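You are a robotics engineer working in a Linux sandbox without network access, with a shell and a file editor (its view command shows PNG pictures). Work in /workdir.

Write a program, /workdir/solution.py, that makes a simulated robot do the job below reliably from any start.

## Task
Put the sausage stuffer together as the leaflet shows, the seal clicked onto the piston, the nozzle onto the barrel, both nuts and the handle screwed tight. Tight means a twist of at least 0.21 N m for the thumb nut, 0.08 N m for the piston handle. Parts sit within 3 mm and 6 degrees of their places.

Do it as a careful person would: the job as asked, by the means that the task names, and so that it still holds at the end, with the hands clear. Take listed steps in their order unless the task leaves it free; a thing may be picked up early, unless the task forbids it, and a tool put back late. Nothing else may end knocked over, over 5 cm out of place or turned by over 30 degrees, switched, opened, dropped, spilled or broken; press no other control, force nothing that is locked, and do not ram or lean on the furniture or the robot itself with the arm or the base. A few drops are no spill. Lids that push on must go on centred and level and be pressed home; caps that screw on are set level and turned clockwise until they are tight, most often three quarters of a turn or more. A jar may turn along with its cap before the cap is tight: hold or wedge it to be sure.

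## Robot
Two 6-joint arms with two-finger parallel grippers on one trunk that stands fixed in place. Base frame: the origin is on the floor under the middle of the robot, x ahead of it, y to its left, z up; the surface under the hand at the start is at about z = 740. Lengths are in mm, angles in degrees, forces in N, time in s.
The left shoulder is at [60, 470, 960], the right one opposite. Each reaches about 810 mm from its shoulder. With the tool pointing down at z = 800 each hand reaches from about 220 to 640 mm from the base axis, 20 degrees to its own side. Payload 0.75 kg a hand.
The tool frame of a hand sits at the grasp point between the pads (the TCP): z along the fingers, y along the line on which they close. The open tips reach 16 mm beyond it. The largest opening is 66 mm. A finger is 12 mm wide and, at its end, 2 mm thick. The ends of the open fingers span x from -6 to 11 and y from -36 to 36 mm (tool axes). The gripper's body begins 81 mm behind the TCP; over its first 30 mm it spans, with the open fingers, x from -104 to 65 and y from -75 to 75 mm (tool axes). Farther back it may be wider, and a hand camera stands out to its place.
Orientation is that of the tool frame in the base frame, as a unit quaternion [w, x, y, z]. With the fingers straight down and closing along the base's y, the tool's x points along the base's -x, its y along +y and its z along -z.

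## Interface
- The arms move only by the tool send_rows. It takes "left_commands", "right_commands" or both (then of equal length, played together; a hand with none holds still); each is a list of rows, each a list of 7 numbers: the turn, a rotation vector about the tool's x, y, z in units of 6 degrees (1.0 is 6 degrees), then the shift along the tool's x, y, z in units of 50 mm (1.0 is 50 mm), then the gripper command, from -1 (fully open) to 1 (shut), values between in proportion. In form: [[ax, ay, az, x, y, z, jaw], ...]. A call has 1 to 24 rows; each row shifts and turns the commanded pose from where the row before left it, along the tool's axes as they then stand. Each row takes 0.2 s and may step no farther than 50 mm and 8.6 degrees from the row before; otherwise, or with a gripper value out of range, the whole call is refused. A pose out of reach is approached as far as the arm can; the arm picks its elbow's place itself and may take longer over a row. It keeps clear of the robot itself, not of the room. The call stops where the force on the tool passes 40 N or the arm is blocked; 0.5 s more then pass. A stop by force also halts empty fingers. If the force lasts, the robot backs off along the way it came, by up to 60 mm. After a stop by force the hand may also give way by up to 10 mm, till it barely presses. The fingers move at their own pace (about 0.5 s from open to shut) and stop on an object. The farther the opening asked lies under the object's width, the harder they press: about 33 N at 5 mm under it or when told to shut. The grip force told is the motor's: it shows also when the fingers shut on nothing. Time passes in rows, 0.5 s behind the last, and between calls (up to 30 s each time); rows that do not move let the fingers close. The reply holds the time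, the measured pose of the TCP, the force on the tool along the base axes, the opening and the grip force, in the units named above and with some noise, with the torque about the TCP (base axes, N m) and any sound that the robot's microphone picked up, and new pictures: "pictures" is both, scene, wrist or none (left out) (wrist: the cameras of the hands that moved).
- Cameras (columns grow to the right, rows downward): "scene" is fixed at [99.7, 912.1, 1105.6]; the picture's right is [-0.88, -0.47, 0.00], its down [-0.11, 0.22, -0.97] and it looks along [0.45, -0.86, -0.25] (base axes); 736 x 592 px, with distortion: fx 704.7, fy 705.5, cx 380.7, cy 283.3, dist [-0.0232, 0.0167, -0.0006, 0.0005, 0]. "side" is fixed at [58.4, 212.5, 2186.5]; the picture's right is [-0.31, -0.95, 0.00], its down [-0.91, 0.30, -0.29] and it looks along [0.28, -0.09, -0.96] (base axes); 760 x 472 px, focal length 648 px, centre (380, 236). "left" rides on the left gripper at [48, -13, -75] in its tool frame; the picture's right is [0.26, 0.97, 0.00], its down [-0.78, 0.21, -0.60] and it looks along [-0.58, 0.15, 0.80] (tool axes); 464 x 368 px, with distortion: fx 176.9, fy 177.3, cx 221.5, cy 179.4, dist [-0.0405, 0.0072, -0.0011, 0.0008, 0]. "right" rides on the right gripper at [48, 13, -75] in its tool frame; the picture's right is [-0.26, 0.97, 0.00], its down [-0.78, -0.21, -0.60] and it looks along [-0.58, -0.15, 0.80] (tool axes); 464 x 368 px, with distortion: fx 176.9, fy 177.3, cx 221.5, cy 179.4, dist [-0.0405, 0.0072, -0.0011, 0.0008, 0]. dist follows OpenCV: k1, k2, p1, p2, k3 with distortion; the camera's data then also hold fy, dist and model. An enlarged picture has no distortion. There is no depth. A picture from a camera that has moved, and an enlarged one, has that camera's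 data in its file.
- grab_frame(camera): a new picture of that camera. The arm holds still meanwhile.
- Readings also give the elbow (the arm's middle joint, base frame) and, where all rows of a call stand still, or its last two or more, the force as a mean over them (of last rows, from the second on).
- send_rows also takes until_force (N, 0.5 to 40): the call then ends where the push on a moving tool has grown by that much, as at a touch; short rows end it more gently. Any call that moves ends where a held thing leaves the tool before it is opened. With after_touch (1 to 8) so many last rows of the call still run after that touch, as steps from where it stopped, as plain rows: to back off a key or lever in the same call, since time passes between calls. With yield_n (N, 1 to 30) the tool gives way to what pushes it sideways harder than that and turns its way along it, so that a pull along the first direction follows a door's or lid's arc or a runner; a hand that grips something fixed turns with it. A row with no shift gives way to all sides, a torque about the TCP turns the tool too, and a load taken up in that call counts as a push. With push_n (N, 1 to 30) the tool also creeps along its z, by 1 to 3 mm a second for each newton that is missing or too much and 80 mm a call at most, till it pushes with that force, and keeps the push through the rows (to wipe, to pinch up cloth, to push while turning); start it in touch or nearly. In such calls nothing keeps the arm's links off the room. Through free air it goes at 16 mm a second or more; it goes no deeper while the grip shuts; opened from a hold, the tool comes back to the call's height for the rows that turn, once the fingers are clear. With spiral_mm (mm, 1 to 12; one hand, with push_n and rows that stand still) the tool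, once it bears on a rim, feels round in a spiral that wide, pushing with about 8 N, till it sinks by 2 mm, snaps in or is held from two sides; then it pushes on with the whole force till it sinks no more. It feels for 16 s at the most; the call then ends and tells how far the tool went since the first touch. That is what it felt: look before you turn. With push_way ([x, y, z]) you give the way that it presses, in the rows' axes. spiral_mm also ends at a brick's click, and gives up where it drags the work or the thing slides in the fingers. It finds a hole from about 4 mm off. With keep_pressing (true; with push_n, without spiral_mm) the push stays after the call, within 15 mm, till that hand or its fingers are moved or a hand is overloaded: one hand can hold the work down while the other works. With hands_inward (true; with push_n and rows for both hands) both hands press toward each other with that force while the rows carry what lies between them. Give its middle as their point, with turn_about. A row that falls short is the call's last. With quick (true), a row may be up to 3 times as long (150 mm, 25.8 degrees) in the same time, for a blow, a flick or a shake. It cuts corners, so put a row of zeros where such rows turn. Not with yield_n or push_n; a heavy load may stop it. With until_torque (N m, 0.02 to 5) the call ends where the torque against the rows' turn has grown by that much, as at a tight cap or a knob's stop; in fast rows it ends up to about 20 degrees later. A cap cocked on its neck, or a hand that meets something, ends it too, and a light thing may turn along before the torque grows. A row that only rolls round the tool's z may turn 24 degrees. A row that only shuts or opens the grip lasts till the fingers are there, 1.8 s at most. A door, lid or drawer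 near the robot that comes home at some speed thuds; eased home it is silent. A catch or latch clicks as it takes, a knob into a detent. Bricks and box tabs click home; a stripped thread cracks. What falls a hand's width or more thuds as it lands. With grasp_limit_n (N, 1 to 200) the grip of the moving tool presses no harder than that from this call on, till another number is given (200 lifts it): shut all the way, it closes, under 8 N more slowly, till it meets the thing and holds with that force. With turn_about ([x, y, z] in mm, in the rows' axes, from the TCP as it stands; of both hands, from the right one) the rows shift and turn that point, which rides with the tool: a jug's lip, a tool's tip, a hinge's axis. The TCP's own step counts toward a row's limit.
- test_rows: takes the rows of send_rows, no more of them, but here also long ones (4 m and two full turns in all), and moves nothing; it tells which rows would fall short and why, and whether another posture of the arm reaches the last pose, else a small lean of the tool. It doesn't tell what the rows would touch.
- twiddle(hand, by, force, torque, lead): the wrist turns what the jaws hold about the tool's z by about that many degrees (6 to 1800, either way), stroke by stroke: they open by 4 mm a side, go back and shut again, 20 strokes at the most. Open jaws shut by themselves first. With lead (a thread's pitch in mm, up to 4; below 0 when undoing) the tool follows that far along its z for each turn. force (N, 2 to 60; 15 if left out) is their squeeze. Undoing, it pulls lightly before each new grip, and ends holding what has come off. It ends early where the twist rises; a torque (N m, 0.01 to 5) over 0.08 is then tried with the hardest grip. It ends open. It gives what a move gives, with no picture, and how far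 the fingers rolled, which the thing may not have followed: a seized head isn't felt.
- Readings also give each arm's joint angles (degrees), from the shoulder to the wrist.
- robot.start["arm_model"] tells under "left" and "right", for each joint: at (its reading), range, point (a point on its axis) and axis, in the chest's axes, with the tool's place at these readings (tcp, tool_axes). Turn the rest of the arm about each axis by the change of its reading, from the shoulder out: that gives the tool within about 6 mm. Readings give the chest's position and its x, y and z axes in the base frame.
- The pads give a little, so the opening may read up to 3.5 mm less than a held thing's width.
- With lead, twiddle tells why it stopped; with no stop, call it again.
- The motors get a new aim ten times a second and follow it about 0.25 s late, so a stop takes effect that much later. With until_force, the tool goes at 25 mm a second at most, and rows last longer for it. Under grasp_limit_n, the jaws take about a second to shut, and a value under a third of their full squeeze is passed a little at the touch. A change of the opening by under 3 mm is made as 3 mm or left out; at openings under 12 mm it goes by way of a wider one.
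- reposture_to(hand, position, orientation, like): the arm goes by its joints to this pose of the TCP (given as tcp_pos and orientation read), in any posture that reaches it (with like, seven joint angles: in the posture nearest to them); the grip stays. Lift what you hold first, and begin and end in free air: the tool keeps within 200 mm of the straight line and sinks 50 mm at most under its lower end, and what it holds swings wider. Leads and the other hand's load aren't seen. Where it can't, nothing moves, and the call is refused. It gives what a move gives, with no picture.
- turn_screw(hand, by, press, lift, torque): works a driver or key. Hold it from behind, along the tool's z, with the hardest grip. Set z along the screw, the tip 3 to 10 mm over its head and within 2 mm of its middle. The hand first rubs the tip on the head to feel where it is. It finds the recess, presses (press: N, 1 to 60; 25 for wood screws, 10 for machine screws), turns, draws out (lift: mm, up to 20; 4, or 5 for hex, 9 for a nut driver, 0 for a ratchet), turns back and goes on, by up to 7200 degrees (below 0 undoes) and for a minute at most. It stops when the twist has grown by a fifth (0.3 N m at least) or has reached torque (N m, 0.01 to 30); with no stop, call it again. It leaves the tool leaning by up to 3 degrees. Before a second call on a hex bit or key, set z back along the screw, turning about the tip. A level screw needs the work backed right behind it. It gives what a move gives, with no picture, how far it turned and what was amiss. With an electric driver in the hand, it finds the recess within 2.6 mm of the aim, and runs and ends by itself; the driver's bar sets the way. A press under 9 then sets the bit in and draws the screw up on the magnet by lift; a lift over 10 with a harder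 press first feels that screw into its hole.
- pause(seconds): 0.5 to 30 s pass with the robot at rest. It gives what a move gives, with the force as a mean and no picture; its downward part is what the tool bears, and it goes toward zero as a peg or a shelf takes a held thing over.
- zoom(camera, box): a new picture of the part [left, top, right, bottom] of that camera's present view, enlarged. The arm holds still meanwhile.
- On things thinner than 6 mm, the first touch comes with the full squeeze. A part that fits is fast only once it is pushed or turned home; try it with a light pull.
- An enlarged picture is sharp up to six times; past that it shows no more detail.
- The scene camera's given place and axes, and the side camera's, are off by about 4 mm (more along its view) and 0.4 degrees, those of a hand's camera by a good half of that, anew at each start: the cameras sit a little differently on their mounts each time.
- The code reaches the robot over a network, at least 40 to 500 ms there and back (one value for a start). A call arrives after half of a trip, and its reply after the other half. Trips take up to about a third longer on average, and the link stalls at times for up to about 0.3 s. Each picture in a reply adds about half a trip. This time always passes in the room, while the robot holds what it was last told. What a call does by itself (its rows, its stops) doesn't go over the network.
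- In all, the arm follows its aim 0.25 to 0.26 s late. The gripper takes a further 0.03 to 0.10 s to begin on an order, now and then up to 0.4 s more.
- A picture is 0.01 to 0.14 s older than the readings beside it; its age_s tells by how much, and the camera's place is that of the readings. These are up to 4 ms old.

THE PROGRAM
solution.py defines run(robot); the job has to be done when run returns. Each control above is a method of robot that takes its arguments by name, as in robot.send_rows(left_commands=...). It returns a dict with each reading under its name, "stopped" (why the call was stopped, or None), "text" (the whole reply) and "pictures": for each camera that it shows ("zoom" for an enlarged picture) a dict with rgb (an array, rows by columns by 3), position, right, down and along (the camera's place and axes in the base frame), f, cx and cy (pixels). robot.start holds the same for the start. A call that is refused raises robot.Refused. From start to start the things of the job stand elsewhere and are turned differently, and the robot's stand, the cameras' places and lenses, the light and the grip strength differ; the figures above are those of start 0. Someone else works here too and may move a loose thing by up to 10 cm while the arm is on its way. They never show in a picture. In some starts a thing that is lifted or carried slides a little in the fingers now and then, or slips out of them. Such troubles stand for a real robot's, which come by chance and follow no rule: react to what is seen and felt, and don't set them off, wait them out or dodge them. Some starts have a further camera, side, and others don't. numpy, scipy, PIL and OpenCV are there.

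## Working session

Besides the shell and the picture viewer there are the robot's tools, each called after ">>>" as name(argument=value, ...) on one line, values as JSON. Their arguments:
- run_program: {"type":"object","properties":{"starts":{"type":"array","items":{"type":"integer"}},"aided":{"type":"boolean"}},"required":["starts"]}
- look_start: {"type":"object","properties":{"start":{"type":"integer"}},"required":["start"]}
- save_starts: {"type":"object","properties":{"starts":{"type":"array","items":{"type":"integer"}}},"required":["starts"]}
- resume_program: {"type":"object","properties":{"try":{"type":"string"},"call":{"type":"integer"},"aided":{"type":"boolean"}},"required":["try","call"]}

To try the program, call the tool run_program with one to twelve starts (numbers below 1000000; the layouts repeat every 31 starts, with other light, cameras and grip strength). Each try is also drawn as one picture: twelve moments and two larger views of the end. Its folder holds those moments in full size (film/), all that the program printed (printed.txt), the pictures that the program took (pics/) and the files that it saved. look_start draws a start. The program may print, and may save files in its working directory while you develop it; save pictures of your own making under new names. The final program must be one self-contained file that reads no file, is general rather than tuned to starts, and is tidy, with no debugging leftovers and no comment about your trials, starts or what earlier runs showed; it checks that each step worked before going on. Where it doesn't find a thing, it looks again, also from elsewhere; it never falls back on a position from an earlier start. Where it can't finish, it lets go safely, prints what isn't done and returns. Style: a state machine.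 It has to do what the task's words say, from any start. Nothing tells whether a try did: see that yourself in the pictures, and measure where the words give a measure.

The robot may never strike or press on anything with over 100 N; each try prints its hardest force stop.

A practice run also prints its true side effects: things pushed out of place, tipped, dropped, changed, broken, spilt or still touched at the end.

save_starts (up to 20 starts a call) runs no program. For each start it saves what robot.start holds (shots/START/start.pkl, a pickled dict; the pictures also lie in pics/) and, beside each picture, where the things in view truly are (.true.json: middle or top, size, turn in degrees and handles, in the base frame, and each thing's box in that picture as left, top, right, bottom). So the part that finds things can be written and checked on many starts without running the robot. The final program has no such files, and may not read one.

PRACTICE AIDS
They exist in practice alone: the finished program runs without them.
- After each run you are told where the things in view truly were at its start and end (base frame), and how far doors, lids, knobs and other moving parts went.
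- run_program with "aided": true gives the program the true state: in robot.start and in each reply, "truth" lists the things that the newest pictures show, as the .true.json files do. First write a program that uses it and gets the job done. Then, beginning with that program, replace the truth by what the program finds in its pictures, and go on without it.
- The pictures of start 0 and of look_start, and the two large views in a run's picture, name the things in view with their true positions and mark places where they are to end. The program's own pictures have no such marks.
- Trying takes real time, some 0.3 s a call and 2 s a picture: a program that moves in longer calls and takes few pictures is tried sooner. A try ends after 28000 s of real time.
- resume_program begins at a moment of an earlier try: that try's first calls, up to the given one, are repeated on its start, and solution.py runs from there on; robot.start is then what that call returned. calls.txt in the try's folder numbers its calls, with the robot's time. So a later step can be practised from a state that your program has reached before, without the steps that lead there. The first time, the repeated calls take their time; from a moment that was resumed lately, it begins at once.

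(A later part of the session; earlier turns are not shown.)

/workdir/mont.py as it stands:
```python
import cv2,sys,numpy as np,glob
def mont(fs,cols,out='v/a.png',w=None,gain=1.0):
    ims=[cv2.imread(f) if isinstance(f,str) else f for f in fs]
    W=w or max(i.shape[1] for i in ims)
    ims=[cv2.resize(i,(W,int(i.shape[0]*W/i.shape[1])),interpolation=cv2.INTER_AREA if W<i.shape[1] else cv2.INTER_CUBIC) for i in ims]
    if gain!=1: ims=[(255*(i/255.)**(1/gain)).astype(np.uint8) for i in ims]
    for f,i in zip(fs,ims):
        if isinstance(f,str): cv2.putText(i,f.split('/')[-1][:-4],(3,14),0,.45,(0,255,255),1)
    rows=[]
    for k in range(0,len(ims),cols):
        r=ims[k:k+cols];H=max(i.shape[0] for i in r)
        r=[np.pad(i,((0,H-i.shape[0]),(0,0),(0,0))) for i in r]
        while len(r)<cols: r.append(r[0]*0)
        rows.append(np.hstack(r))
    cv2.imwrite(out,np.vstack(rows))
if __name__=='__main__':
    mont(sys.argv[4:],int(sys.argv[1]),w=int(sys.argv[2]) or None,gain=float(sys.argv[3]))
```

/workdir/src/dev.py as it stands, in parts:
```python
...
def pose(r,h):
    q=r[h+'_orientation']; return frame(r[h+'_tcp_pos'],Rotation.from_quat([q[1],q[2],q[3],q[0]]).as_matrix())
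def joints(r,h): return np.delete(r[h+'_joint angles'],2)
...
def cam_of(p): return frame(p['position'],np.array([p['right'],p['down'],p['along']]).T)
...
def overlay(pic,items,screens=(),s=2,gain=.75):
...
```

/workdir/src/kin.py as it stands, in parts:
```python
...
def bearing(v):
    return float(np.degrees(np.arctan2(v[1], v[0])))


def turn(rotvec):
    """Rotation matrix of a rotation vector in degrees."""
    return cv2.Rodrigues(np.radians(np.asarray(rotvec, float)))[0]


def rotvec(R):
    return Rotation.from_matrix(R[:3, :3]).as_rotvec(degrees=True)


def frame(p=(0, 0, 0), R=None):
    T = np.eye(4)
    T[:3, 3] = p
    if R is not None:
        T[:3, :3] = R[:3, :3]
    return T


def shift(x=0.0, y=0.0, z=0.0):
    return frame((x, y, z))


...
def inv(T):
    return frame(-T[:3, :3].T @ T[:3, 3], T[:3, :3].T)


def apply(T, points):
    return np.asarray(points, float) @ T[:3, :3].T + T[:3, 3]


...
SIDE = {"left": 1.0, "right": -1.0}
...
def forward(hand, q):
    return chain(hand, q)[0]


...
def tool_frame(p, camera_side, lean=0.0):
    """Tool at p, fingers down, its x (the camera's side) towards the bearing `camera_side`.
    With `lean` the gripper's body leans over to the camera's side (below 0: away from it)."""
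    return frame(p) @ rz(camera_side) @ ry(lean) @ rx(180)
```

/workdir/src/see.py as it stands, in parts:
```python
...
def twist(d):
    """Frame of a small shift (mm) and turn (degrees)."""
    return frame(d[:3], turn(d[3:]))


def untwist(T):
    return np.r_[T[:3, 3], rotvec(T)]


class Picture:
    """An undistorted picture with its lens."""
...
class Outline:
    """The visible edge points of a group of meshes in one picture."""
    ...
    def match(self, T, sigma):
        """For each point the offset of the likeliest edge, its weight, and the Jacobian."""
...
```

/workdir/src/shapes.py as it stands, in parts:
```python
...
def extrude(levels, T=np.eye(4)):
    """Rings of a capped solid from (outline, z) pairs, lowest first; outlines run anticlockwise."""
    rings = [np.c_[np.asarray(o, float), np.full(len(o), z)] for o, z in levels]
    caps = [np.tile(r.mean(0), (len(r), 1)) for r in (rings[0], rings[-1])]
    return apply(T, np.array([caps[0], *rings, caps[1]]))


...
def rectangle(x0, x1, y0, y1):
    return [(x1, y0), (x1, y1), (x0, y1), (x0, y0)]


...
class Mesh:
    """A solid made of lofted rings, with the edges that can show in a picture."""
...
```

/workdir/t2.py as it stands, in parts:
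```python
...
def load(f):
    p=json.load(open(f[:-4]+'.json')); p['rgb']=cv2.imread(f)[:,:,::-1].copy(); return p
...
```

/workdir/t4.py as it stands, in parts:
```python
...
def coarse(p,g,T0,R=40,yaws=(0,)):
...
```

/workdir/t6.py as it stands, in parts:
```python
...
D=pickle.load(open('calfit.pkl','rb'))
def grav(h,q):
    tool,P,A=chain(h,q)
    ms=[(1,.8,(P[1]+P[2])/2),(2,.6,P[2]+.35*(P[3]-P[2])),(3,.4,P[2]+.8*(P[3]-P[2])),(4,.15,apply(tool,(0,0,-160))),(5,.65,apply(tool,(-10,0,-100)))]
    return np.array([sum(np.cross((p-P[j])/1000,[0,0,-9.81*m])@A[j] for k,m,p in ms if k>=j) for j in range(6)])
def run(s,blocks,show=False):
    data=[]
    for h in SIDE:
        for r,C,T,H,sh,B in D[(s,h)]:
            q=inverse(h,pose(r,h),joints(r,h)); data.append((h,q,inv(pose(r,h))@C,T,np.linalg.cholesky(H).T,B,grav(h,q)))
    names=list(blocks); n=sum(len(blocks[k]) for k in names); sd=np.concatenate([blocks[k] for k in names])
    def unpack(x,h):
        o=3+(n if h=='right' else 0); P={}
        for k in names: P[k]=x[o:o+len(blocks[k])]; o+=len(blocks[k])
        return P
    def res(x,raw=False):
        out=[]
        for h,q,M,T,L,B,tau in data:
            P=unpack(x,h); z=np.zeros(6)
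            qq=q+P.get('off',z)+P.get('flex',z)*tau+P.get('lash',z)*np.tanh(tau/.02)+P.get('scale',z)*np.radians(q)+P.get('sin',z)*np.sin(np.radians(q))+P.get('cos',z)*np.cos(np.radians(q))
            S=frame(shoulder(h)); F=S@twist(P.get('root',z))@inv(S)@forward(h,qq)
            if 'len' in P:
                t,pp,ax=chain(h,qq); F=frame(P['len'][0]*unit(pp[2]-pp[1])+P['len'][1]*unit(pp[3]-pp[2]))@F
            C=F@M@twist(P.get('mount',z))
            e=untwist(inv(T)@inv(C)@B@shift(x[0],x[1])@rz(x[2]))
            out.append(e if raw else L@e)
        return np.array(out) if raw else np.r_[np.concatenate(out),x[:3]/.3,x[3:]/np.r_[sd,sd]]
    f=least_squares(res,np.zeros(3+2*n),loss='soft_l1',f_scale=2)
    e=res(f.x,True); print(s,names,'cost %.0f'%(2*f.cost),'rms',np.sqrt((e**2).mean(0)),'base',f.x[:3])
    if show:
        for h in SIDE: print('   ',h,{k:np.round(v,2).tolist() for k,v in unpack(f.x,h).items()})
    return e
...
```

View /workdir/v/a.png

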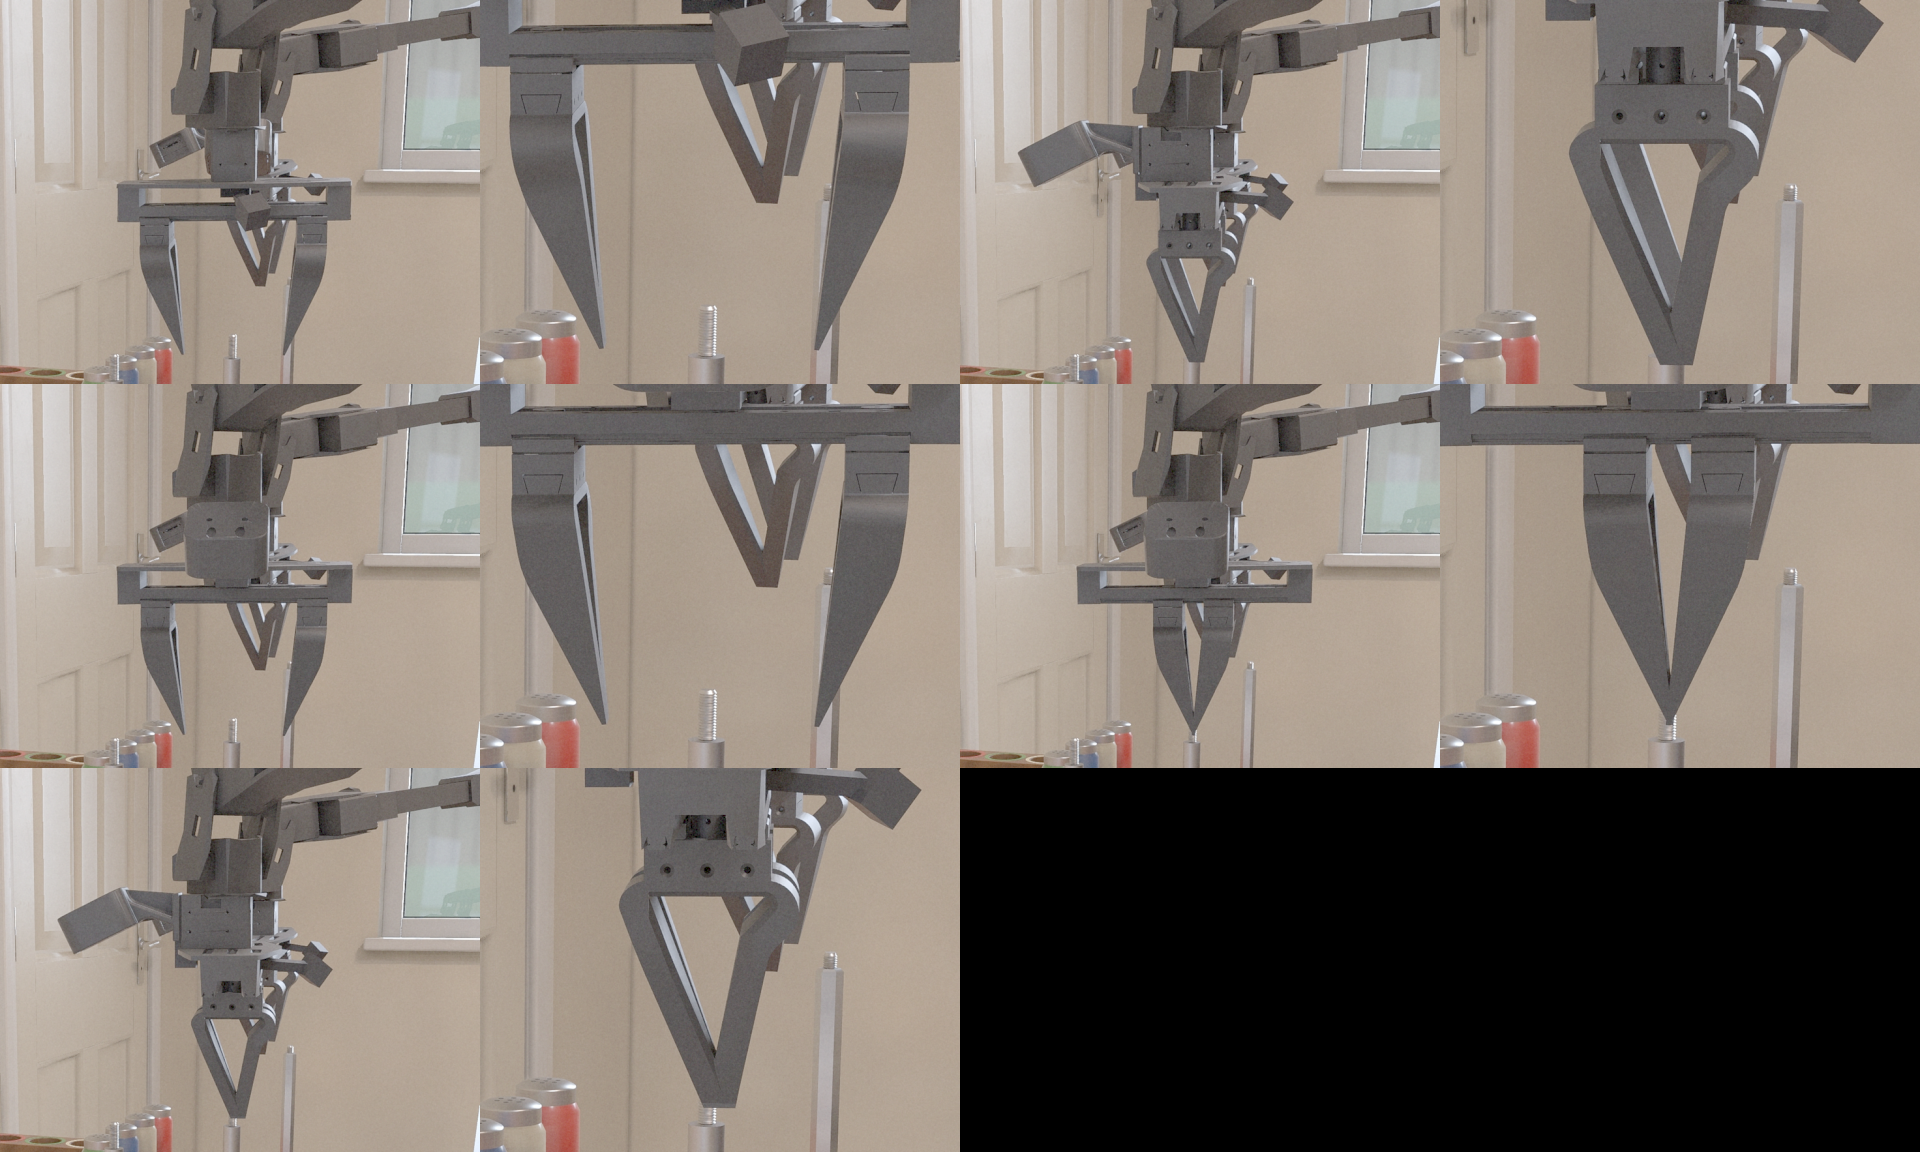

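View /workdir/v/b.png

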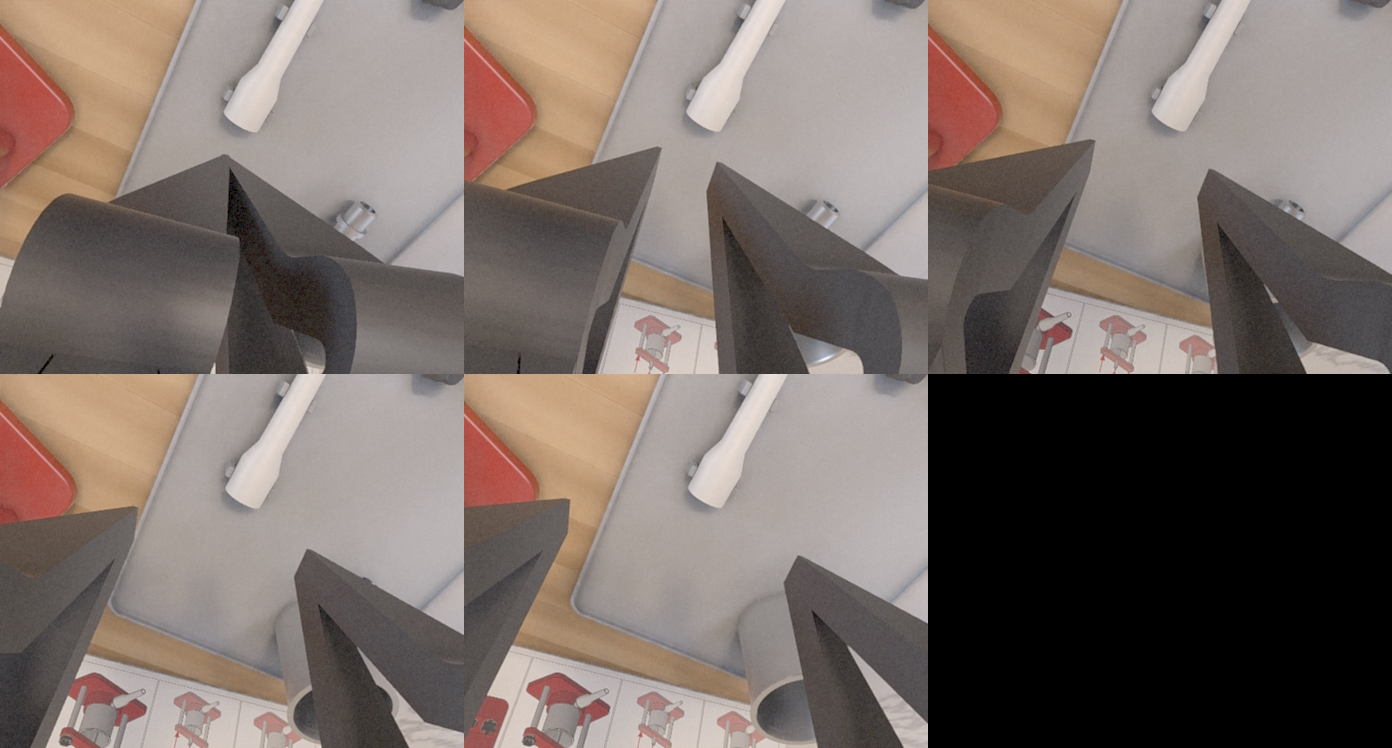

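```bash
cd /workdir; cat > t8.py <<'E'
import sys; sys.path.insert(0,'src')
from dev import *; from see import *; from shapes import *
from mont import mont
st,out,shots=pickle.load(open('runs/008_start17/hys.pkl','rb'))
z=lambda s:Picture(s[2]['pictures']['zoom'])
P0=dict(xa=-2,xb=9,yi=0,yo=1.2,xa1=-25,xb1=21,yi1=4.5,yo1=23.5,xa2=-29,xb2=26,yi2=6,yo2=27,z2=-43)
def finger(s,xa,xb,yi,yo,xa1,xb1,yi1,yo1,xa2,xb2,yi2,yo2,z2):
    L=[(-72,-20.5,20.5,8,28),(-57,-20.5,20.5,7.5,28),(-55,xa2+3,xb2-2,7,28),(-50,xa2-1,xb2+1,yi2+.6,28),(z2,xa2,xb2,yi2,yo2),(-28,xa1,xb1,yi1,yo1),(16,xa,xb,yi,yo)]
    return Mesh((extrude([(rectangle(a,b,*sorted((s*c,s*d))),zz) for zz,a,b,c,d in L]),STEEL))
def group(P,jaw): return [(finger(s,**P),shift(y=s*16.5*(1-jaw))) for s in(1,-1)]
M=inv(pose(st,'left'))@cam_of(st['pictures']['left']); print(M)
sc=st['pictures']['scene']; Pp=np.array([330,230,960.]); az=bearing(sc['position']-Pp)
V=[]
g2=[s for s in shots if s[0]=='grip2']
from t4 import coarse
for s,side in zip(g2,[az,az+90,az+180,az+180,az+90]):
    p=z(s); T=inv(p.stated)@tool_frame(Pp,side)
    T=coarse(p,group(P0,s[1]),T,R=70); V.append([[(p,s[1])],T,T,np.diag([5,5,5,3,3,3.])**2])
T=inv(M@twist([-1.3,.8,-3.6,0,.2,.25])); V.append([[(z(s),s[1]) for s in shots if s[0]=='fing'],T,T,np.diag([1.5,1.5,1.5,.3,.3,.3])**2])
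P=dict(P0); free=list(P0)
for it,sg in enumerate([10,8,6,5,4,3,2,1.5,1,1,.7,.7,.6]):
    A=np.eye(len(free))/2**2; b=np.array([P0[k]-P[k] for k in free])/2**2
    for v in V:
        for rep in range(2):
            offs,ws,Js,Gs=[],[],[],[]
            for p,jaw in v[0]:
                g=group(P,jaw)
                for i in (0,1):
                    m,loc=g[i]; o=Outline(p,[g[i]],v[2],[(g[1-i][0],v[2]@g[1-i][1])])
                    if not len(o.points): continue
                    off,w,J=o.match(v[2],sg); w=w/(1+(off/(1.2*sg))**2)**2/(2.5*sg)**2*(o.points[:,2]>(-42 if len(v[0])>1 else -70))
                    pts=apply(inv(loc),o.points); a,bb=m.edges[:,0],m.edges[:,1]; d=bb-a
                    t=np.clip(np.einsum('nej,ej->ne',pts[:,None]-a,d)/(d*d).sum(1),0,1); e=np.linalg.norm(a+t[...,None]*d-pts[:,None],axis=2).argmin(1); t=t[np.arange(len(e)),e][:,None]
                    dm=[finger((1,-1)[i],**{**P,k:P[k]+.001}) for k in free] if rep else []
                    G=np.array([((((x.edges[e,0]*(1-t)+x.edges[e,1]*t)-pts)/.001)*J[:,:3]).sum(1) if len(x.edges)==len(m.edges) else np.zeros(len(e)) for x in dm]).T
                    offs.append(off);ws.append(w);Js.append(J);Gs.append(G)
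            off,w,J=map(np.concatenate,(offs,ws,Js)); pr=np.linalg.inv(v[3]); H=J.T@(w[:,None]*J)+pr; gg=J.T@(w*off)-pr@untwist(inv(v[1])@v[2])
            if not rep: v[2]=v[2]@twist(np.linalg.solve(H,gg))
        G=np.concatenate(Gs); K=G.T@(w[:,None]*J)@np.linalg.inv(H)
        A+=G.T@(w[:,None]*G)-K@(J.T@(w[:,None]*G)); b+=G.T@(w*off)-K@gg
    for k,x in zip(free,np.linalg.solve(A,b)): P[k]=float(P[k]+x)
sd=np.sqrt(np.diag(np.linalg.inv(A)))
print(' '.join(f'{k}={P[k]:.2f}({s:.2f})' for k,s in zip(free,sd))); print(untwist(inv(M)@inv(V[-1][2])))
mont([overlay(p,[(group(P,j),v[2])],s=1,gain=.5) for v in V for p,j in v[0]],4,w=480)
E
python3 t8.py
```

```text
[[  0.26  -0.78  -0.58  45.95]
 [  0.97   0.21   0.15 -12.43]
 [  0.    -0.6    0.8  -74.89]
 [  0.     0.     0.     1.  ]]
xa=-2.47(0.25) xb=7.14(0.24) yi=-0.27(0.04) yo=1.37(0.09) xa1=-21.05(0.14) xb1=19.56(0.19) yi1=4.55(0.03) yo1=21.61(0.07) xa2=-27.95(0.16) xb2=25.65(0.15) yi2=6.31(0.05) yo2=26.62(0.18) z2=-44.76(0.41)
[-1.59  0.19 -3.5  -0.02  0.24  0.45]
```

View /workdir/v/a.png

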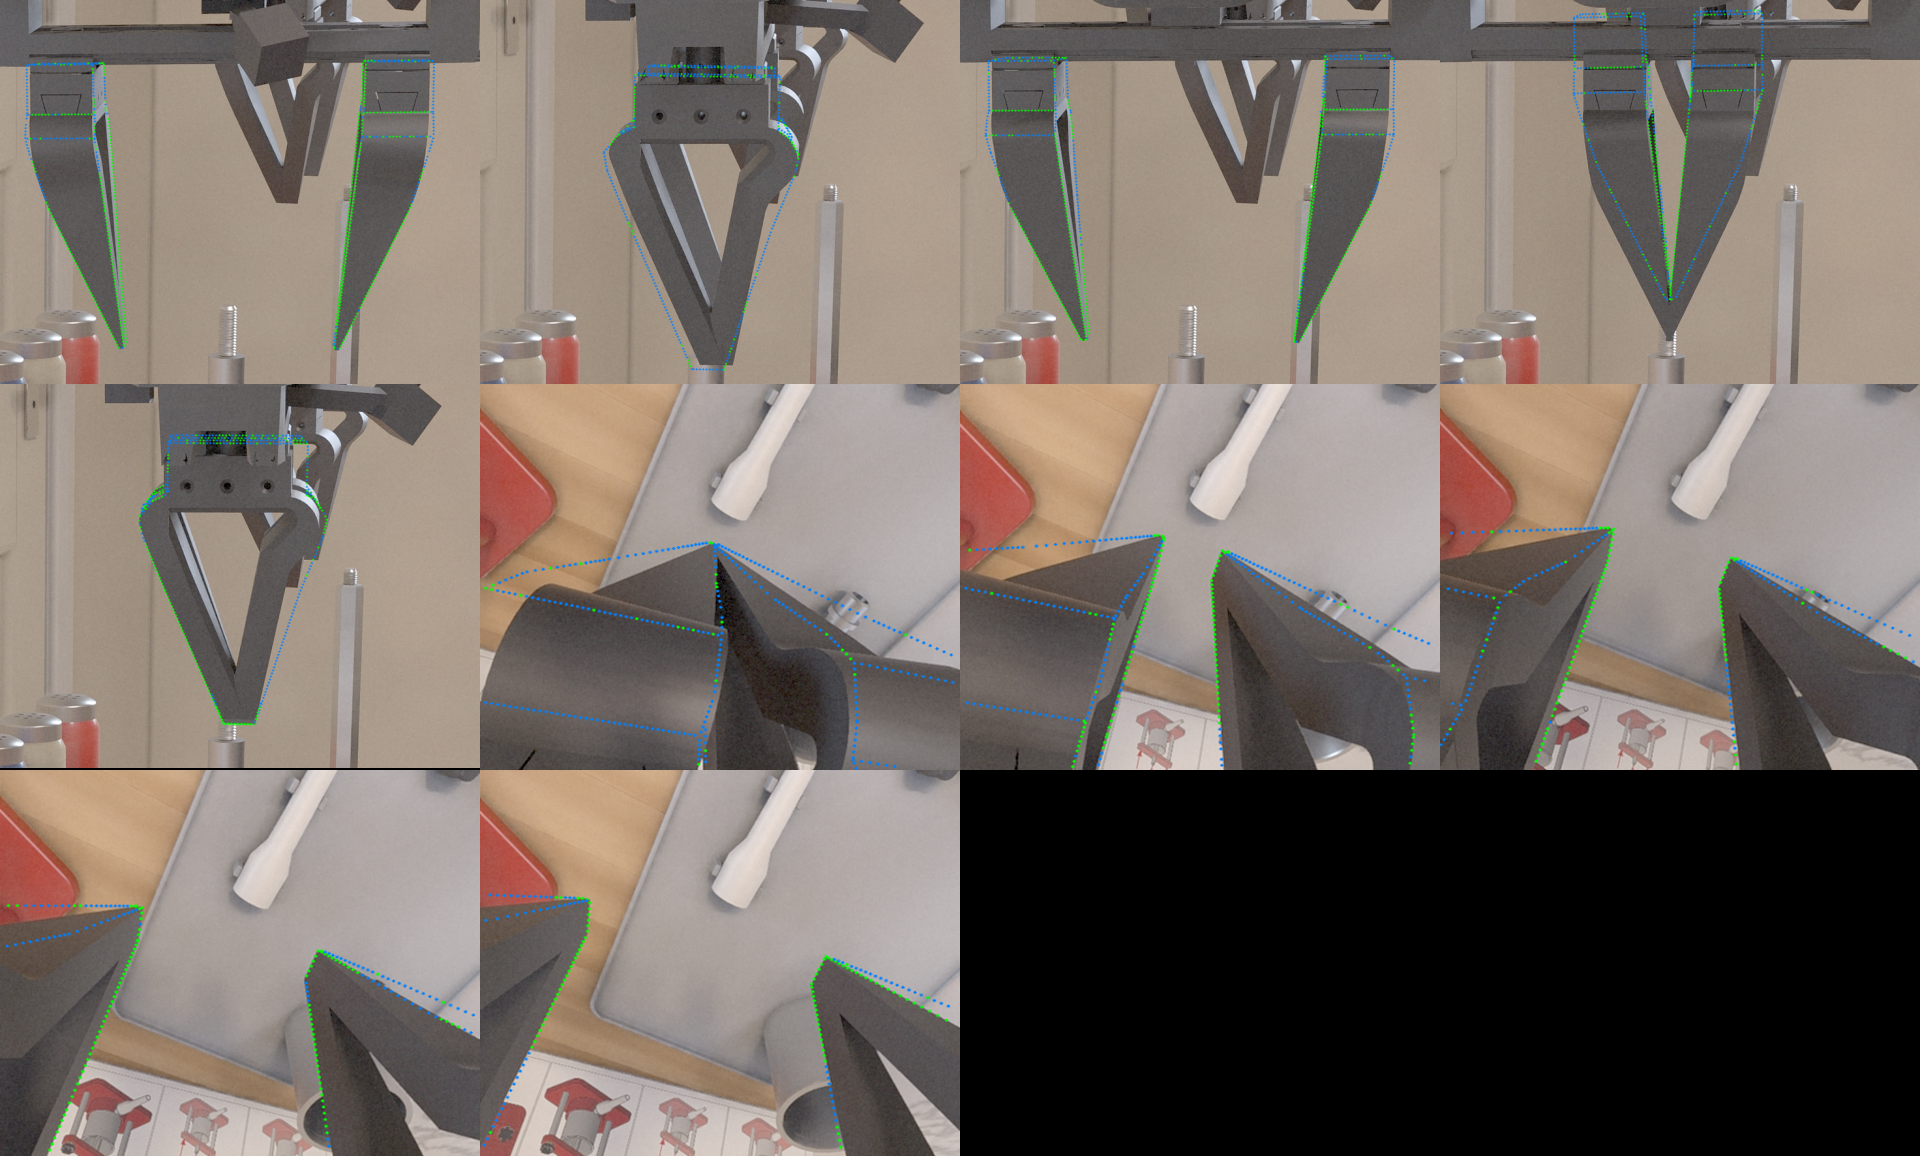

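```bash
cd /workdir; python3 - <<'E'
import sys; sys.path.insert(0,'src')
from dev import *; from see import *
Ms={}
for s in range(31):
    st=pickle.load(open(f'shots/{s}/start.pkl','rb'))
    for h in SIDE:
        p=st['pictures'][h]; M=inv(pose(st,h))@cam_of(p); Ms[s,h]=M
    if s<8: print(s,Ms[s,'left'][:3,3],rotvec(inv(Ms[0,'left'])@Ms[s,'left']),Ms[s,'right'][:3,3],p['f'],p['cx'],p['cy'])
for h in SIDE:
    X=np.array([untwist(inv(Ms[0,h])@Ms[s,h]) for s in range(31)]); print(h,X.mean(0),X.std(0), (Ms[0,h]@twist(X.mean(0)))[:3,3])
c={(17,'left'):[-1.3,1.0,-4.0],(17,'right'):[-.8,-.4,2.2],(24,'left'):[-1.9,1.2,-4.6],(24,'right'):[-2.5,1.3,1.2],(25,'left'):[-.86,1.4,-4.2],(25,'right'):[-.13,1.6,5]}
for k,v in c.items(): print(k,Ms[k][:3,3],(Ms[k]@shift(*v))[:3,3])
E
```

```text
0 [ 48.58 -11.59 -74.92] [-0. -0. -0.] [ 47.72  12.63 -74.97] 176.9 221.5 179.4
1 [ 49.35 -12.34 -74.75] [-0.14  0.04  0.01] [ 47.6   12.59 -74.95] 176.9 221.5 179.4
2 [ 46.25 -13.38 -75.13] [ 0.07 -0.05 -0.04] [ 47.93  12.73 -75.03] 176.9 221.5 179.4
3 [ 48.06 -14.54 -74.86] [0.13 0.09 0.07] [ 47.68  12.89 -74.95] 176.9 221.5 179.4
4 [ 47.96 -14.39 -74.59] [0.01 0.03 0.03] [ 47.9   12.44 -74.97] 176.9 221.5 179.4
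5 [ 46.53 -11.44 -75.07] [-0.03  0.07 -0.12] [ 47.83  12.42 -75.36] 176.9 221.5 179.4
6 [ 47.28 -11.18 -74.78] [ 0.01 -0.04 -0.03] [ 47.73  12.74 -74.97] 176.9 221.5 179.4
7 [ 46.4  -11.25 -74.76] [ 0.03  0.03 -0.02] [ 47.9   12.18 -74.74] 176.9 221.5 179.4
left [-0.99  0.27  0.36  0.02  0.01  0.03] [1.2  1.04 0.71 0.06 0.07 0.07] [ 47.91 -12.44 -74.79]
right [0.03 0.06 0.02 0.01 0.03 0.02] [0.22 0.18 0.15 0.05 0.07 0.06] [ 47.66  12.64 -74.99]
(17, 'left') [ 45.95 -12.43 -74.89] [ 47.15 -14.09 -78.7 ]
(17, 'right') [ 47.87  12.63 -74.63] [ 47.12  11.6  -72.63]
(24, 'left') [ 46.07 -13.39 -74.8 ] [ 47.32 -15.67 -79.21]
(24, 'right') [ 47.65  12.64 -75.06] [ 46.59   9.77 -74.87]
(25, 'left') [ 49.72 -12.6  -74.68] [ 50.84 -13.78 -78.88]
(25, 'right') [ 47.5   12.98 -74.96] [ 43.41  11.76 -71.91]
```

```bash
cd /workdir; python3 - <<'E'
import sys; sys.path.insert(0,'src')
from dev import *; from see import *
np.set_printoptions(precision=4)
D=pickle.load(open('calfit.pkl','rb'))
for k,v in D.items():
    Ms=[inv(pose(r,k[1]))@C for r,C,*_ in v]; X=np.array([untwist(inv(Ms[0])@M) for M in Ms]); M=Ms[0]@twist(X.mean(0))
    print(k,M[:3,3],rotvec(M),X.std(0))
print(M)
for s in (17,24):
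  st=pickle.load(open(f'shots/{s}/start.pkl','rb'))
  for h in SIDE: print(st[h+'_tcp_pos'],forward(h,joints(st,h))[:3,3],(cam_of(st['pictures'][h]))[:3,3], st['pictures'][h].get('age_s'))
print({k:v for k,v in st['pictures']['left'].items() if k!='rgb'})
E
```

```text
(17, 'left') [ 47.8755 -12.2203 -74.7442] [-31.1604 -24.0084  72.4973] [1.1204 0.9077 0.8147 0.0621 0.0488 0.0506]
(17, 'right') [ 47.7188  12.58   -75.0256] [-25.6248 -33.3724 100.7954] [0.1374 0.1518 0.152  0.0819 0.057  0.0622]
(24, 'left') [ 47.7418 -11.7036 -74.5793] [-31.183  -24.0199  72.4777] [1.3259 0.7753 0.778  0.0781 0.0729 0.069 ]
(24, 'right') [ 47.7394  12.7317 -74.9995] [-25.63   -33.4165 100.8182] [0.1472 0.1727 0.1336 0.0804 0.0719 0.0707]
(25, 'left') [ 47.7207 -13.28   -74.7893] [-31.1539 -23.9464  72.4384] [1.3239 0.7801 0.8032 0.0776 0.0512 0.0541]
(25, 'right') [ 47.6758  12.5466 -75.0012] [-25.721  -33.4026 100.7928] [0.2626 0.1445 0.1774 0.0646 0.0747 0.0578]
[[ -0.2561  -0.7752  -0.5774  47.6758]
 [  0.9667  -0.2055  -0.1528  12.5466]
 [ -0.0002  -0.5973   0.802  -75.0012]
 [  0.       0.       0.       1.    ]]
[330.4, 126.9, 1054.1] [ 330.1749  126.669  1054.0999] [ 285.3  113.3 1129.3] 0.031
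[385.0, -159.7, 965.3] [ 385.0439 -159.9901  965.4006] [ 338.4 -146.3 1040.6] 0.033
[319.9, 150.9, 1022.5] [ 319.736   150.4305 1022.6603] [ 275.   136.4 1097.8] 0.024
[308.2, -174.1, 1085.1] [ 308.4282 -173.9609 1084.9119] [ 261.1 -160.3 1160.3] 0.028
{'position': array([ 275. ,  136.4, 1097.8]), 'right': array([-0.2527,  0.9675,  0.0165]), 'down': array([0.7851, 0.195 , 0.5879]), 'along': array([ 0.5655,  0.1615, -0.8088]), 'f': 176.9, 'cx': 221.5, 'cy': 179.4, 'fy': 177.3, 'dist': array([-0.0405,  0.0072, -0.0011,  0.0008,  0.    ]), 'model': 'radial', 'age_s': 0.024}
```

```bash
cd /workdir; python3 - <<'E'
import re
s=open('t6.py').read()
s=s.replace("inv(pose(r,h))@C,T,np","MM[h],T,np").replace("def grav","MM={'left':frame((47.7,-12.6,-75),turn((-31.16,-24.0,72.47))),'right':frame((47.7,12.6,-75),turn((-25.66,-33.4,100.8)))}\ndef grav")
open('t6.py','w').write(s)
E
cat > t7.py <<'E'
from t6 import *
for s in (17,24,25):
    r={**o,'root':[4,4,4,.7,.7,.01]}
    run(s,r,1)
    run(s,{**r,'flex':[.5,.1,.1,.5,.5,1]})
    run(s,{**r,'len':[2,2]})
    run(s,{**r,'lash':[.3]*6})
    run(s,{**r,'scale':[.5]*6},1)
    run(s,{**r,'sin':[.5]*6,'cos':[.5]*6})
    run(s,{**r,'scale':[.5]*6,'len':[2,2],'flex':[.5,.1,.1,.5,.5,1]})
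E
python3 t7.py
```

```text
17 ['off', 'mount', 'root'] cost 379 rms [0.74 0.74 1.01 0.23 0.31 0.25] base [-0.01 -0.04 -0.03]
    left {'off': [-0.51, -1.1, 0.8, 1.66, -1.02, -3.75], 'mount': [-1.46, 0.55, -3.19, 0.01, 0.21, 0.26], 'root': [0.08, 2.1, 1.55, 0.31, 0.85, 0.0]}
    right {'off': [1.08, -1.22, 0.17, -3.95, 1.8, -0.97], 'mount': [-0.93, -0.41, 2.54, -0.15, 0.16, 0.1], 'root': [4.72, 4.1, -0.43, -0.87, 1.01, 0.0]}
17 ['off', 'mount', 'root', 'flex'] cost 347 rms [0.65 0.71 0.98 0.24 0.3  0.26] base [ 0.   -0.03 -0.04]
17 ['off', 'mount', 'root', 'len'] cost 299 rms [0.62 0.59 0.71 0.23 0.31 0.26] base [ 0.02 -0.02 -0.06]
17 ['off', 'mount', 'root', 'lash'] cost 351 rms [0.63 0.77 1.05 0.22 0.32 0.27] base [-0.01 -0.04 -0.01]
17 ['off', 'mount', 'root', 'scale'] cost 286 rms [0.57 0.56 0.73 0.21 0.31 0.26] base [ 0.   -0.04 -0.03]
    left {'off': [-0.73, -0.99, -0.16, 1.63, -1.0, -3.7], 'mount': [-1.32, -0.12, -2.89, -0.06, 0.18, 0.24], 'root': [-0.84, 2.73, 1.53, 0.31, 0.76, 0.0], 'scale': [0.24, 0.29, 0.4, 0.16, 0.17, -0.0]}
    right {'off': [0.65, -1.64, 0.13, -4.0, 1.63, -0.97], 'mount': [-0.8, 0.16, 1.75, -0.15, 0.13, 0.08], 'root': [5.46, 5.39, -2.62, -0.83, 1.07, 0.0], 'scale': [0.45, 0.25, 0.18, 0.26, 0.26, 0.0]}
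17 ['off', 'mount', 'root', 'sin', 'cos'] cost 256 rms [0.47 0.52 0.71 0.22 0.31 0.26] base [-0.   -0.04 -0.05]
17 ['off', 'mount', 'root', 'scale', 'len', 'flex'] cost 263 rms [0.5  0.53 0.7  0.22 0.3  0.25] base [ 0.01 -0.03 -0.05]
24 ['off', 'mount', 'root'] cost 362 rms [0.63 0.9  1.21 0.2  0.14 0.23] base [-0.02 -0.    0.21]
    left {'off': [0.26, 0.02, 0.82, 0.12, -1.61, 0.45], 'mount': [-1.77, 1.34, -4.88, -0.27, 0.05, 0.04], 'root': [0.82, 1.13, -1.43, 0.28, -0.42, -0.0]}
    right {'off': [-2.28, -0.59, 0.18, 6.71, -1.26, -0.02], 'mount': [-2.18, 1.48, 1.1, 0.13, 0.17, 0.15], 'root': [-4.81, -4.6, -0.9, -0.05, 0.25, -0.0]}
24 ['off', 'mount', 'root', 'flex'] cost 341 rms [0.56 0.88 1.19 0.2  0.13 0.22] base [-0.02 -0.    0.2 ]
24 ['off', 'mount', 'root', 'len'] cost 314 rms [0.5  0.67 0.82 0.21 0.14 0.22] base [-0.02  0.02  0.21]
24 ['off', 'mount', 'root', 'lash'] cost 350 rms [0.6  0.9  1.23 0.2  0.14 0.22] base [-0.02 -0.    0.21]
24 ['off', 'mount', 'root', 'scale'] cost 293 rms [0.47 0.67 0.9  0.19 0.13 0.2 ] base [-0.03  0.01  0.22]
    left {'off': [0.37, 0.1, -0.3, 0.11, -1.67, 0.53], 'mount': [-1.54, 1.65, -5.5, -0.28, 0.02, 0.02], 'root': [0.21, 2.92, -0.63, 0.56, -0.29, -0.0], 'scale': [-0.05, 0.31, 0.39, 0.26, 0.15, 0.05]}
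    right {'off': [-1.91, -0.63, -0.58, 6.78, -1.5, 0.0], 'mount': [-1.98, 2.38, -0.22, 0.1, 0.15, 0.13], 'root': [-5.27, -6.07, -1.15, -0.46, 0.46, -0.0], 'scale': [-0.32, 0.11, 0.22, 0.22, 0.2, -0.03]}
24 ['off', 'mount', 'root', 'sin', 'cos'] cost 259 rms [0.44 0.6  0.84 0.18 0.14 0.19] base [-0.03  0.01  0.2 ]
24 ['off', 'mount', 'root', 'scale', 'len', 'flex'] cost 245 rms [0.36 0.52 0.74 0.19 0.14 0.18] base [-0.03  0.02  0.18]
25 ['off', 'mount', 'root'] cost 310 rms [0.89 0.61 1.22 0.21 0.22 0.48] base [ 0.   -0.    0.34]
    left {'off': [0.2, -0.48, 0.52, -0.9, 0.83, 0.86], 'mount': [-0.85, 2.01, -4.76, -0.11, 0.11, 0.07], 'root': [3.38, -1.2, -4.19, 0.49, -0.23, -0.0]}
    right {'off': [0.3, -0.34, -0.38, -0.51, -1.1, 1.51], 'mount': [-0.08, 1.95, 4.2, 0.13, 0.04, 0.07], 'root': [-4.27, 0.7, -2.58, -0.54, 0.38, 0.0]}
25 ['off', 'mount', 'root', 'flex'] cost 294 rms [0.9  0.57 1.24 0.21 0.22 0.48] base [ 0.   -0.01  0.34]
25 ['off', 'mount', 'root', 'len'] cost 299 rms [0.85 0.57 1.15 0.22 0.21 0.49] base [-0.   -0.01  0.33]
25 ['off', 'mount', 'root', 'lash'] cost 301 rms [0.88 0.58 1.22 0.21 0.23 0.48] base [ 0.   -0.    0.34]
25 ['off', 'mount', 'root', 'scale'] cost 277 rms [0.85 0.53 1.19 0.19 0.22 0.49] base [-0.   -0.01  0.33]
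    left {'off': [0.26, -0.24, -0.02, -0.92, 0.92, 0.88], 'mount': [-0.75, 1.54, -4.42, -0.14, 0.09, 0.05], 'root': [2.59, 0.39, -1.98, 0.65, -0.16, -0.0], 'scale': [-0.05, 0.05, 0.12, 0.14, -0.08, 0.05]}
    right {'off': [0.4, -0.3, -0.75, -0.52, -1.18, 1.57], 'mount': [-0.17, 2.0, 4.03, 0.13, 0.05, 0.08], 'root': [-4.84, -0.38, -1.88, -0.72, 0.52, 0.0], 'scale': [-0.08, 0.01, 0.09, 0.2, 0.04, 0.06]}
25 ['off', 'mount', 'root', 'sin', 'cos'] cost 262 rms [0.83 0.53 1.16 0.21 0.22 0.48] base [ 0.   -0.01  0.32]
25 ['off', 'mount', 'root', 'scale', 'len', 'flex'] cost 262 rms [0.83 0.51 1.16 0.19 0.22 0.5 ] base [-0.01 -0.01  0.35]
```

```bash
cd /workdir; cat > t9.py <<'E'
from t6 import *
r={**o,'root':[4,4,4,.7,.7,.01],'scale':[.5]*6,'len':[2,2]}
X=[];Y=[]
for s in (17,24,25):
    e=run(s,r)
    for i,(rd,C,T,H,sh,B) in enumerate(D[s,'left']):
        h='left'; P=pose(rd,h); d=C[:3,3]-(P@MM[h])[:3,3]; ew=B[:3,:3]@e[i,:3]
        X.append(d);Y.append(ew)
        if s==17: print(joints(rd,h),'cam-tcp',d,'fk-tcp',forward(h,joints(rd,h))[:3,3]-P[:3,3],'res',ew, rd['chest position'])
X=np.array(X);Y=np.array(Y); print(np.linalg.lstsq(X-X.mean(0),Y,rcond=None)[0], X.mean(0),X.std(0))
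E
python3 t9.py
```

```text
17 ['off', 'mount', 'root', 'scale', 'len'] cost 276 rms [0.54 0.55 0.69 0.21 0.31 0.25] base [ 0.01 -0.03 -0.05]
[ 74.1  14.6  88.8 -24.2  79.9  87.9] cam-tcp [ 1.58  0.03 -0.01] fk-tcp [0.21 0.07 0.32] res [0.04 0.45 0.61] [-0.1, 0.1, 960.1]
[  21.1   27.2   77.5   29.5   86.  -119.9] cam-tcp [ 1.54  0.49 -0.31] fk-tcp [-0.32 -0.03  0.23] res [1.45 1.01 1.4 ] [-0.1, 0.1, 960.1]
[ 65.8   4.9 106.4 -23.3  48.5 -53.9] cam-tcp [ 1.66  0.72 -0.06] fk-tcp [-0.35  0.08  0.19] res [-0.41 -0.2   0.12] [-0.1, 0.1, 960.1]
[ 29.   -0.9 121.3  41.6  36.9 -95.6] cam-tcp [ 1.64  0.38 -0.21] fk-tcp [-0.04  0.16  0.14] res [-0.29  0.99  1.18] [-0.1, 0.1, 960.1]
[  34.2   14.6   83.5   17.7   73.9 -137.6] cam-tcp [ 1.37  0.3  -0.28] fk-tcp [-0.09  0.07  0.27] res [ 0.03 -0.37 -0.52] [-0.1, 0.1, 960.1]
[ 73.2  46.6  35.5 -22.4 111.3 103.2] cam-tcp [ 1.83  0.48 -0.17] fk-tcp [ 0.35  0.34 -0.37] res [0.04 0.1  0.29] [-0.1, 0.1, 960.1]
[  32.6   32.3   57.6   24.6   75.8 -128.7] cam-tcp [ 1.77  0.38 -0.13] fk-tcp [ 0.4   0.33 -0.46] res [-0.01 -0.31 -0.71] [-0.1, 0.1, 960.1]
[ 26.    5.5 106.4  22.3  52.2 -26.4] cam-tcp [ 1.88  0.22 -0.2 ] fk-tcp [-0.02  0.16 -0.1 ] res [0.07 1.17 0.97] [-0.1, 0.1, 960.1]
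[ 46.7  15.2  84.6  13.6  68.7 122.3] cam-tcp [ 1.54 -0.01 -0.14] fk-tcp [-0.23 -0.34  0.38] res [ 0.12 -0.54 -0.44] [-0.1, 0.1, 960.1]
[ 49.1  13.3  80.6  11.3  80.4 -41.6] cam-tcp [ 1.46  0.41 -0.38] fk-tcp [ 0.09  0.15 -0.15] res [-0.21 -0.43  0.15] [-0.1, 0.1, 960.1]
[ 69.7  38.3  48.6 -20.3  95.7 -58.2] cam-tcp [ 1.57  0.12 -0.23] fk-tcp [ 0.53  0.47 -0.42] res [ 0.22  0.18 -0.21] [-0.1, 0.1, 960.1]
[61.6 26.5 67.4 -7.2 73.4  1.7] cam-tcp [ 1.71  0.21 -0.15] fk-tcp [-0.3   0.29  0.3 ] res [-0.1   0.24 -0.05] [-0.1, 0.1, 960.1]
[ 28.4  14.5 101.3  42.7  55.6  72. ] cam-tcp [ 1.74  0.64 -0.24] fk-tcp [-0.18 -0.25  0.54] res [-0.16 -0.45 -0.45] [-0.1, 0.1, 960.1]
[37.5 15.4 83.8 14.1 78.8 62. ] cam-tcp [ 1.79  0.44 -0.2 ] fk-tcp [-0.08  0.39  0.1 ] res [-0.17  0.12  0.36] [-0.1, 0.1, 960.1]
[ 58.4   0.4 106.4 -18.   50.4 -47.2] cam-tcp [ 1.76  0.13 -0.09] fk-tcp [ 0.08 -0.37  0.38] res [-0.48  0.12  0.22] [-0.1, 0.1, 960.1]
[  18.1   19.1   80.9   33.9   84.8 -143.6] cam-tcp [ 1.73  0.28 -0.61] fk-tcp [ 0.05 -0.23 -0.5 ] res [-0.24  0.96  0.69] [-0.1, 0.1, 960.1]
24 ['off', 'mount', 'root', 'scale', 'len'] cost 264 rms [0.41 0.54 0.74 0.18 0.14 0.18] base [-0.03  0.02  0.19]
25 ['off', 'mount', 'root', 'scale', 'len'] cost 271 rms [0.85 0.53 1.18 0.19 0.21 0.49] base [-0.01 -0.01  0.34]
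[[-0.03 -0.04 -0.02]
 [ 0.01  0.12  0.22]
 [-0.07 -1.86 -2.18]] [ 0.53 -0.14 -0.21] [1.68 0.55 0.15]
```

```bash
cd /workdir; python3 - <<'E'
s=open('t8.py').read()
a=s.index('P0=dict'); b=s.index('def group')
s=s[:a]+'''P0=dict(xa=-2.3,xb=8,yi=-.2,yo=1.3,xa1=-21,xb1=17,yi1=4.5,yo1=21.6,xa2=-28,xb2=26.5,yi2=6.3,yo2=26.6,z2=-45,zk=-35)
def finger(s,xa,xb,yi,yo,xa1,xb1,yi1,yo1,xa2,xb2,yi2,yo2,z2,zk):
    f=lambda a,b:a+(b-a)*(16-zk)/44
    L=[(-72,-20.5,20.5,8.5,27.5),(-57,-20.5,20.5,7.5,27.5),(-55,xa2+2.5,xb2-1.5,7.3,27.5),(-50,xa2-.7,xb2+1.8,yi2+.6,27.3),(z2,xa2,xb2,yi2,yo2),(zk,f(xa,xa1)+.01,f(xb,xb1)+.01,f(yi,yi1)+.01,f(yo,yo1)-.7),(-28,xa1,xb1,yi1,yo1),(16,xa,xb,yi,yo)]
    return Mesh((extrude([(rectangle(a,b,*sorted((s*c,s*d))),zz) for zz,a,b,c,d in L]),STEEL))
'''+s[b:]
s=s.replace("T=coarse(p,group(P0,s[1]),T,R=70);","T=coarse(p,group(P0,s[1]),T,R=100) if len(V)!=3 else V[2][1];")
s=s.replace("M=inv(pose(st,'left'))@cam_of(st['pictures']['left']); print(M)","M=frame((47.7,-12.6,-75),turn((-31.16,-24.0,72.47)))").replace("[-1.3,.8,-3.6,0,.2,.25]","[-1.4,.3,-3.1,0,.2,.25]").replace("[10,8,6,5,4,3,2","[14,12,10,8,6,5,4,3,2")
s=s.replace("for v in V for p,j in v[0]],4,w=480)","for v in V for p,j in v[0]][1:],3,w=480)")
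open('t8.py','w').write(s)
E
python3 t8.py
```

```text
xa=-1.70(0.21) xb=8.40(0.21) yi=-0.29(0.04) yo=1.36(0.08) xa1=-19.70(0.10) xb1=16.17(0.11) yi1=4.61(0.03) yo1=21.81(0.06) xa2=-27.27(0.12) xb2=26.41(0.14) yi2=6.65(0.06) yo2=25.74(0.11) z2=-46.81(0.29) zk=-36.22(0.21)
[-1.74  0.39 -2.35  0.04  0.32  0.31]
```

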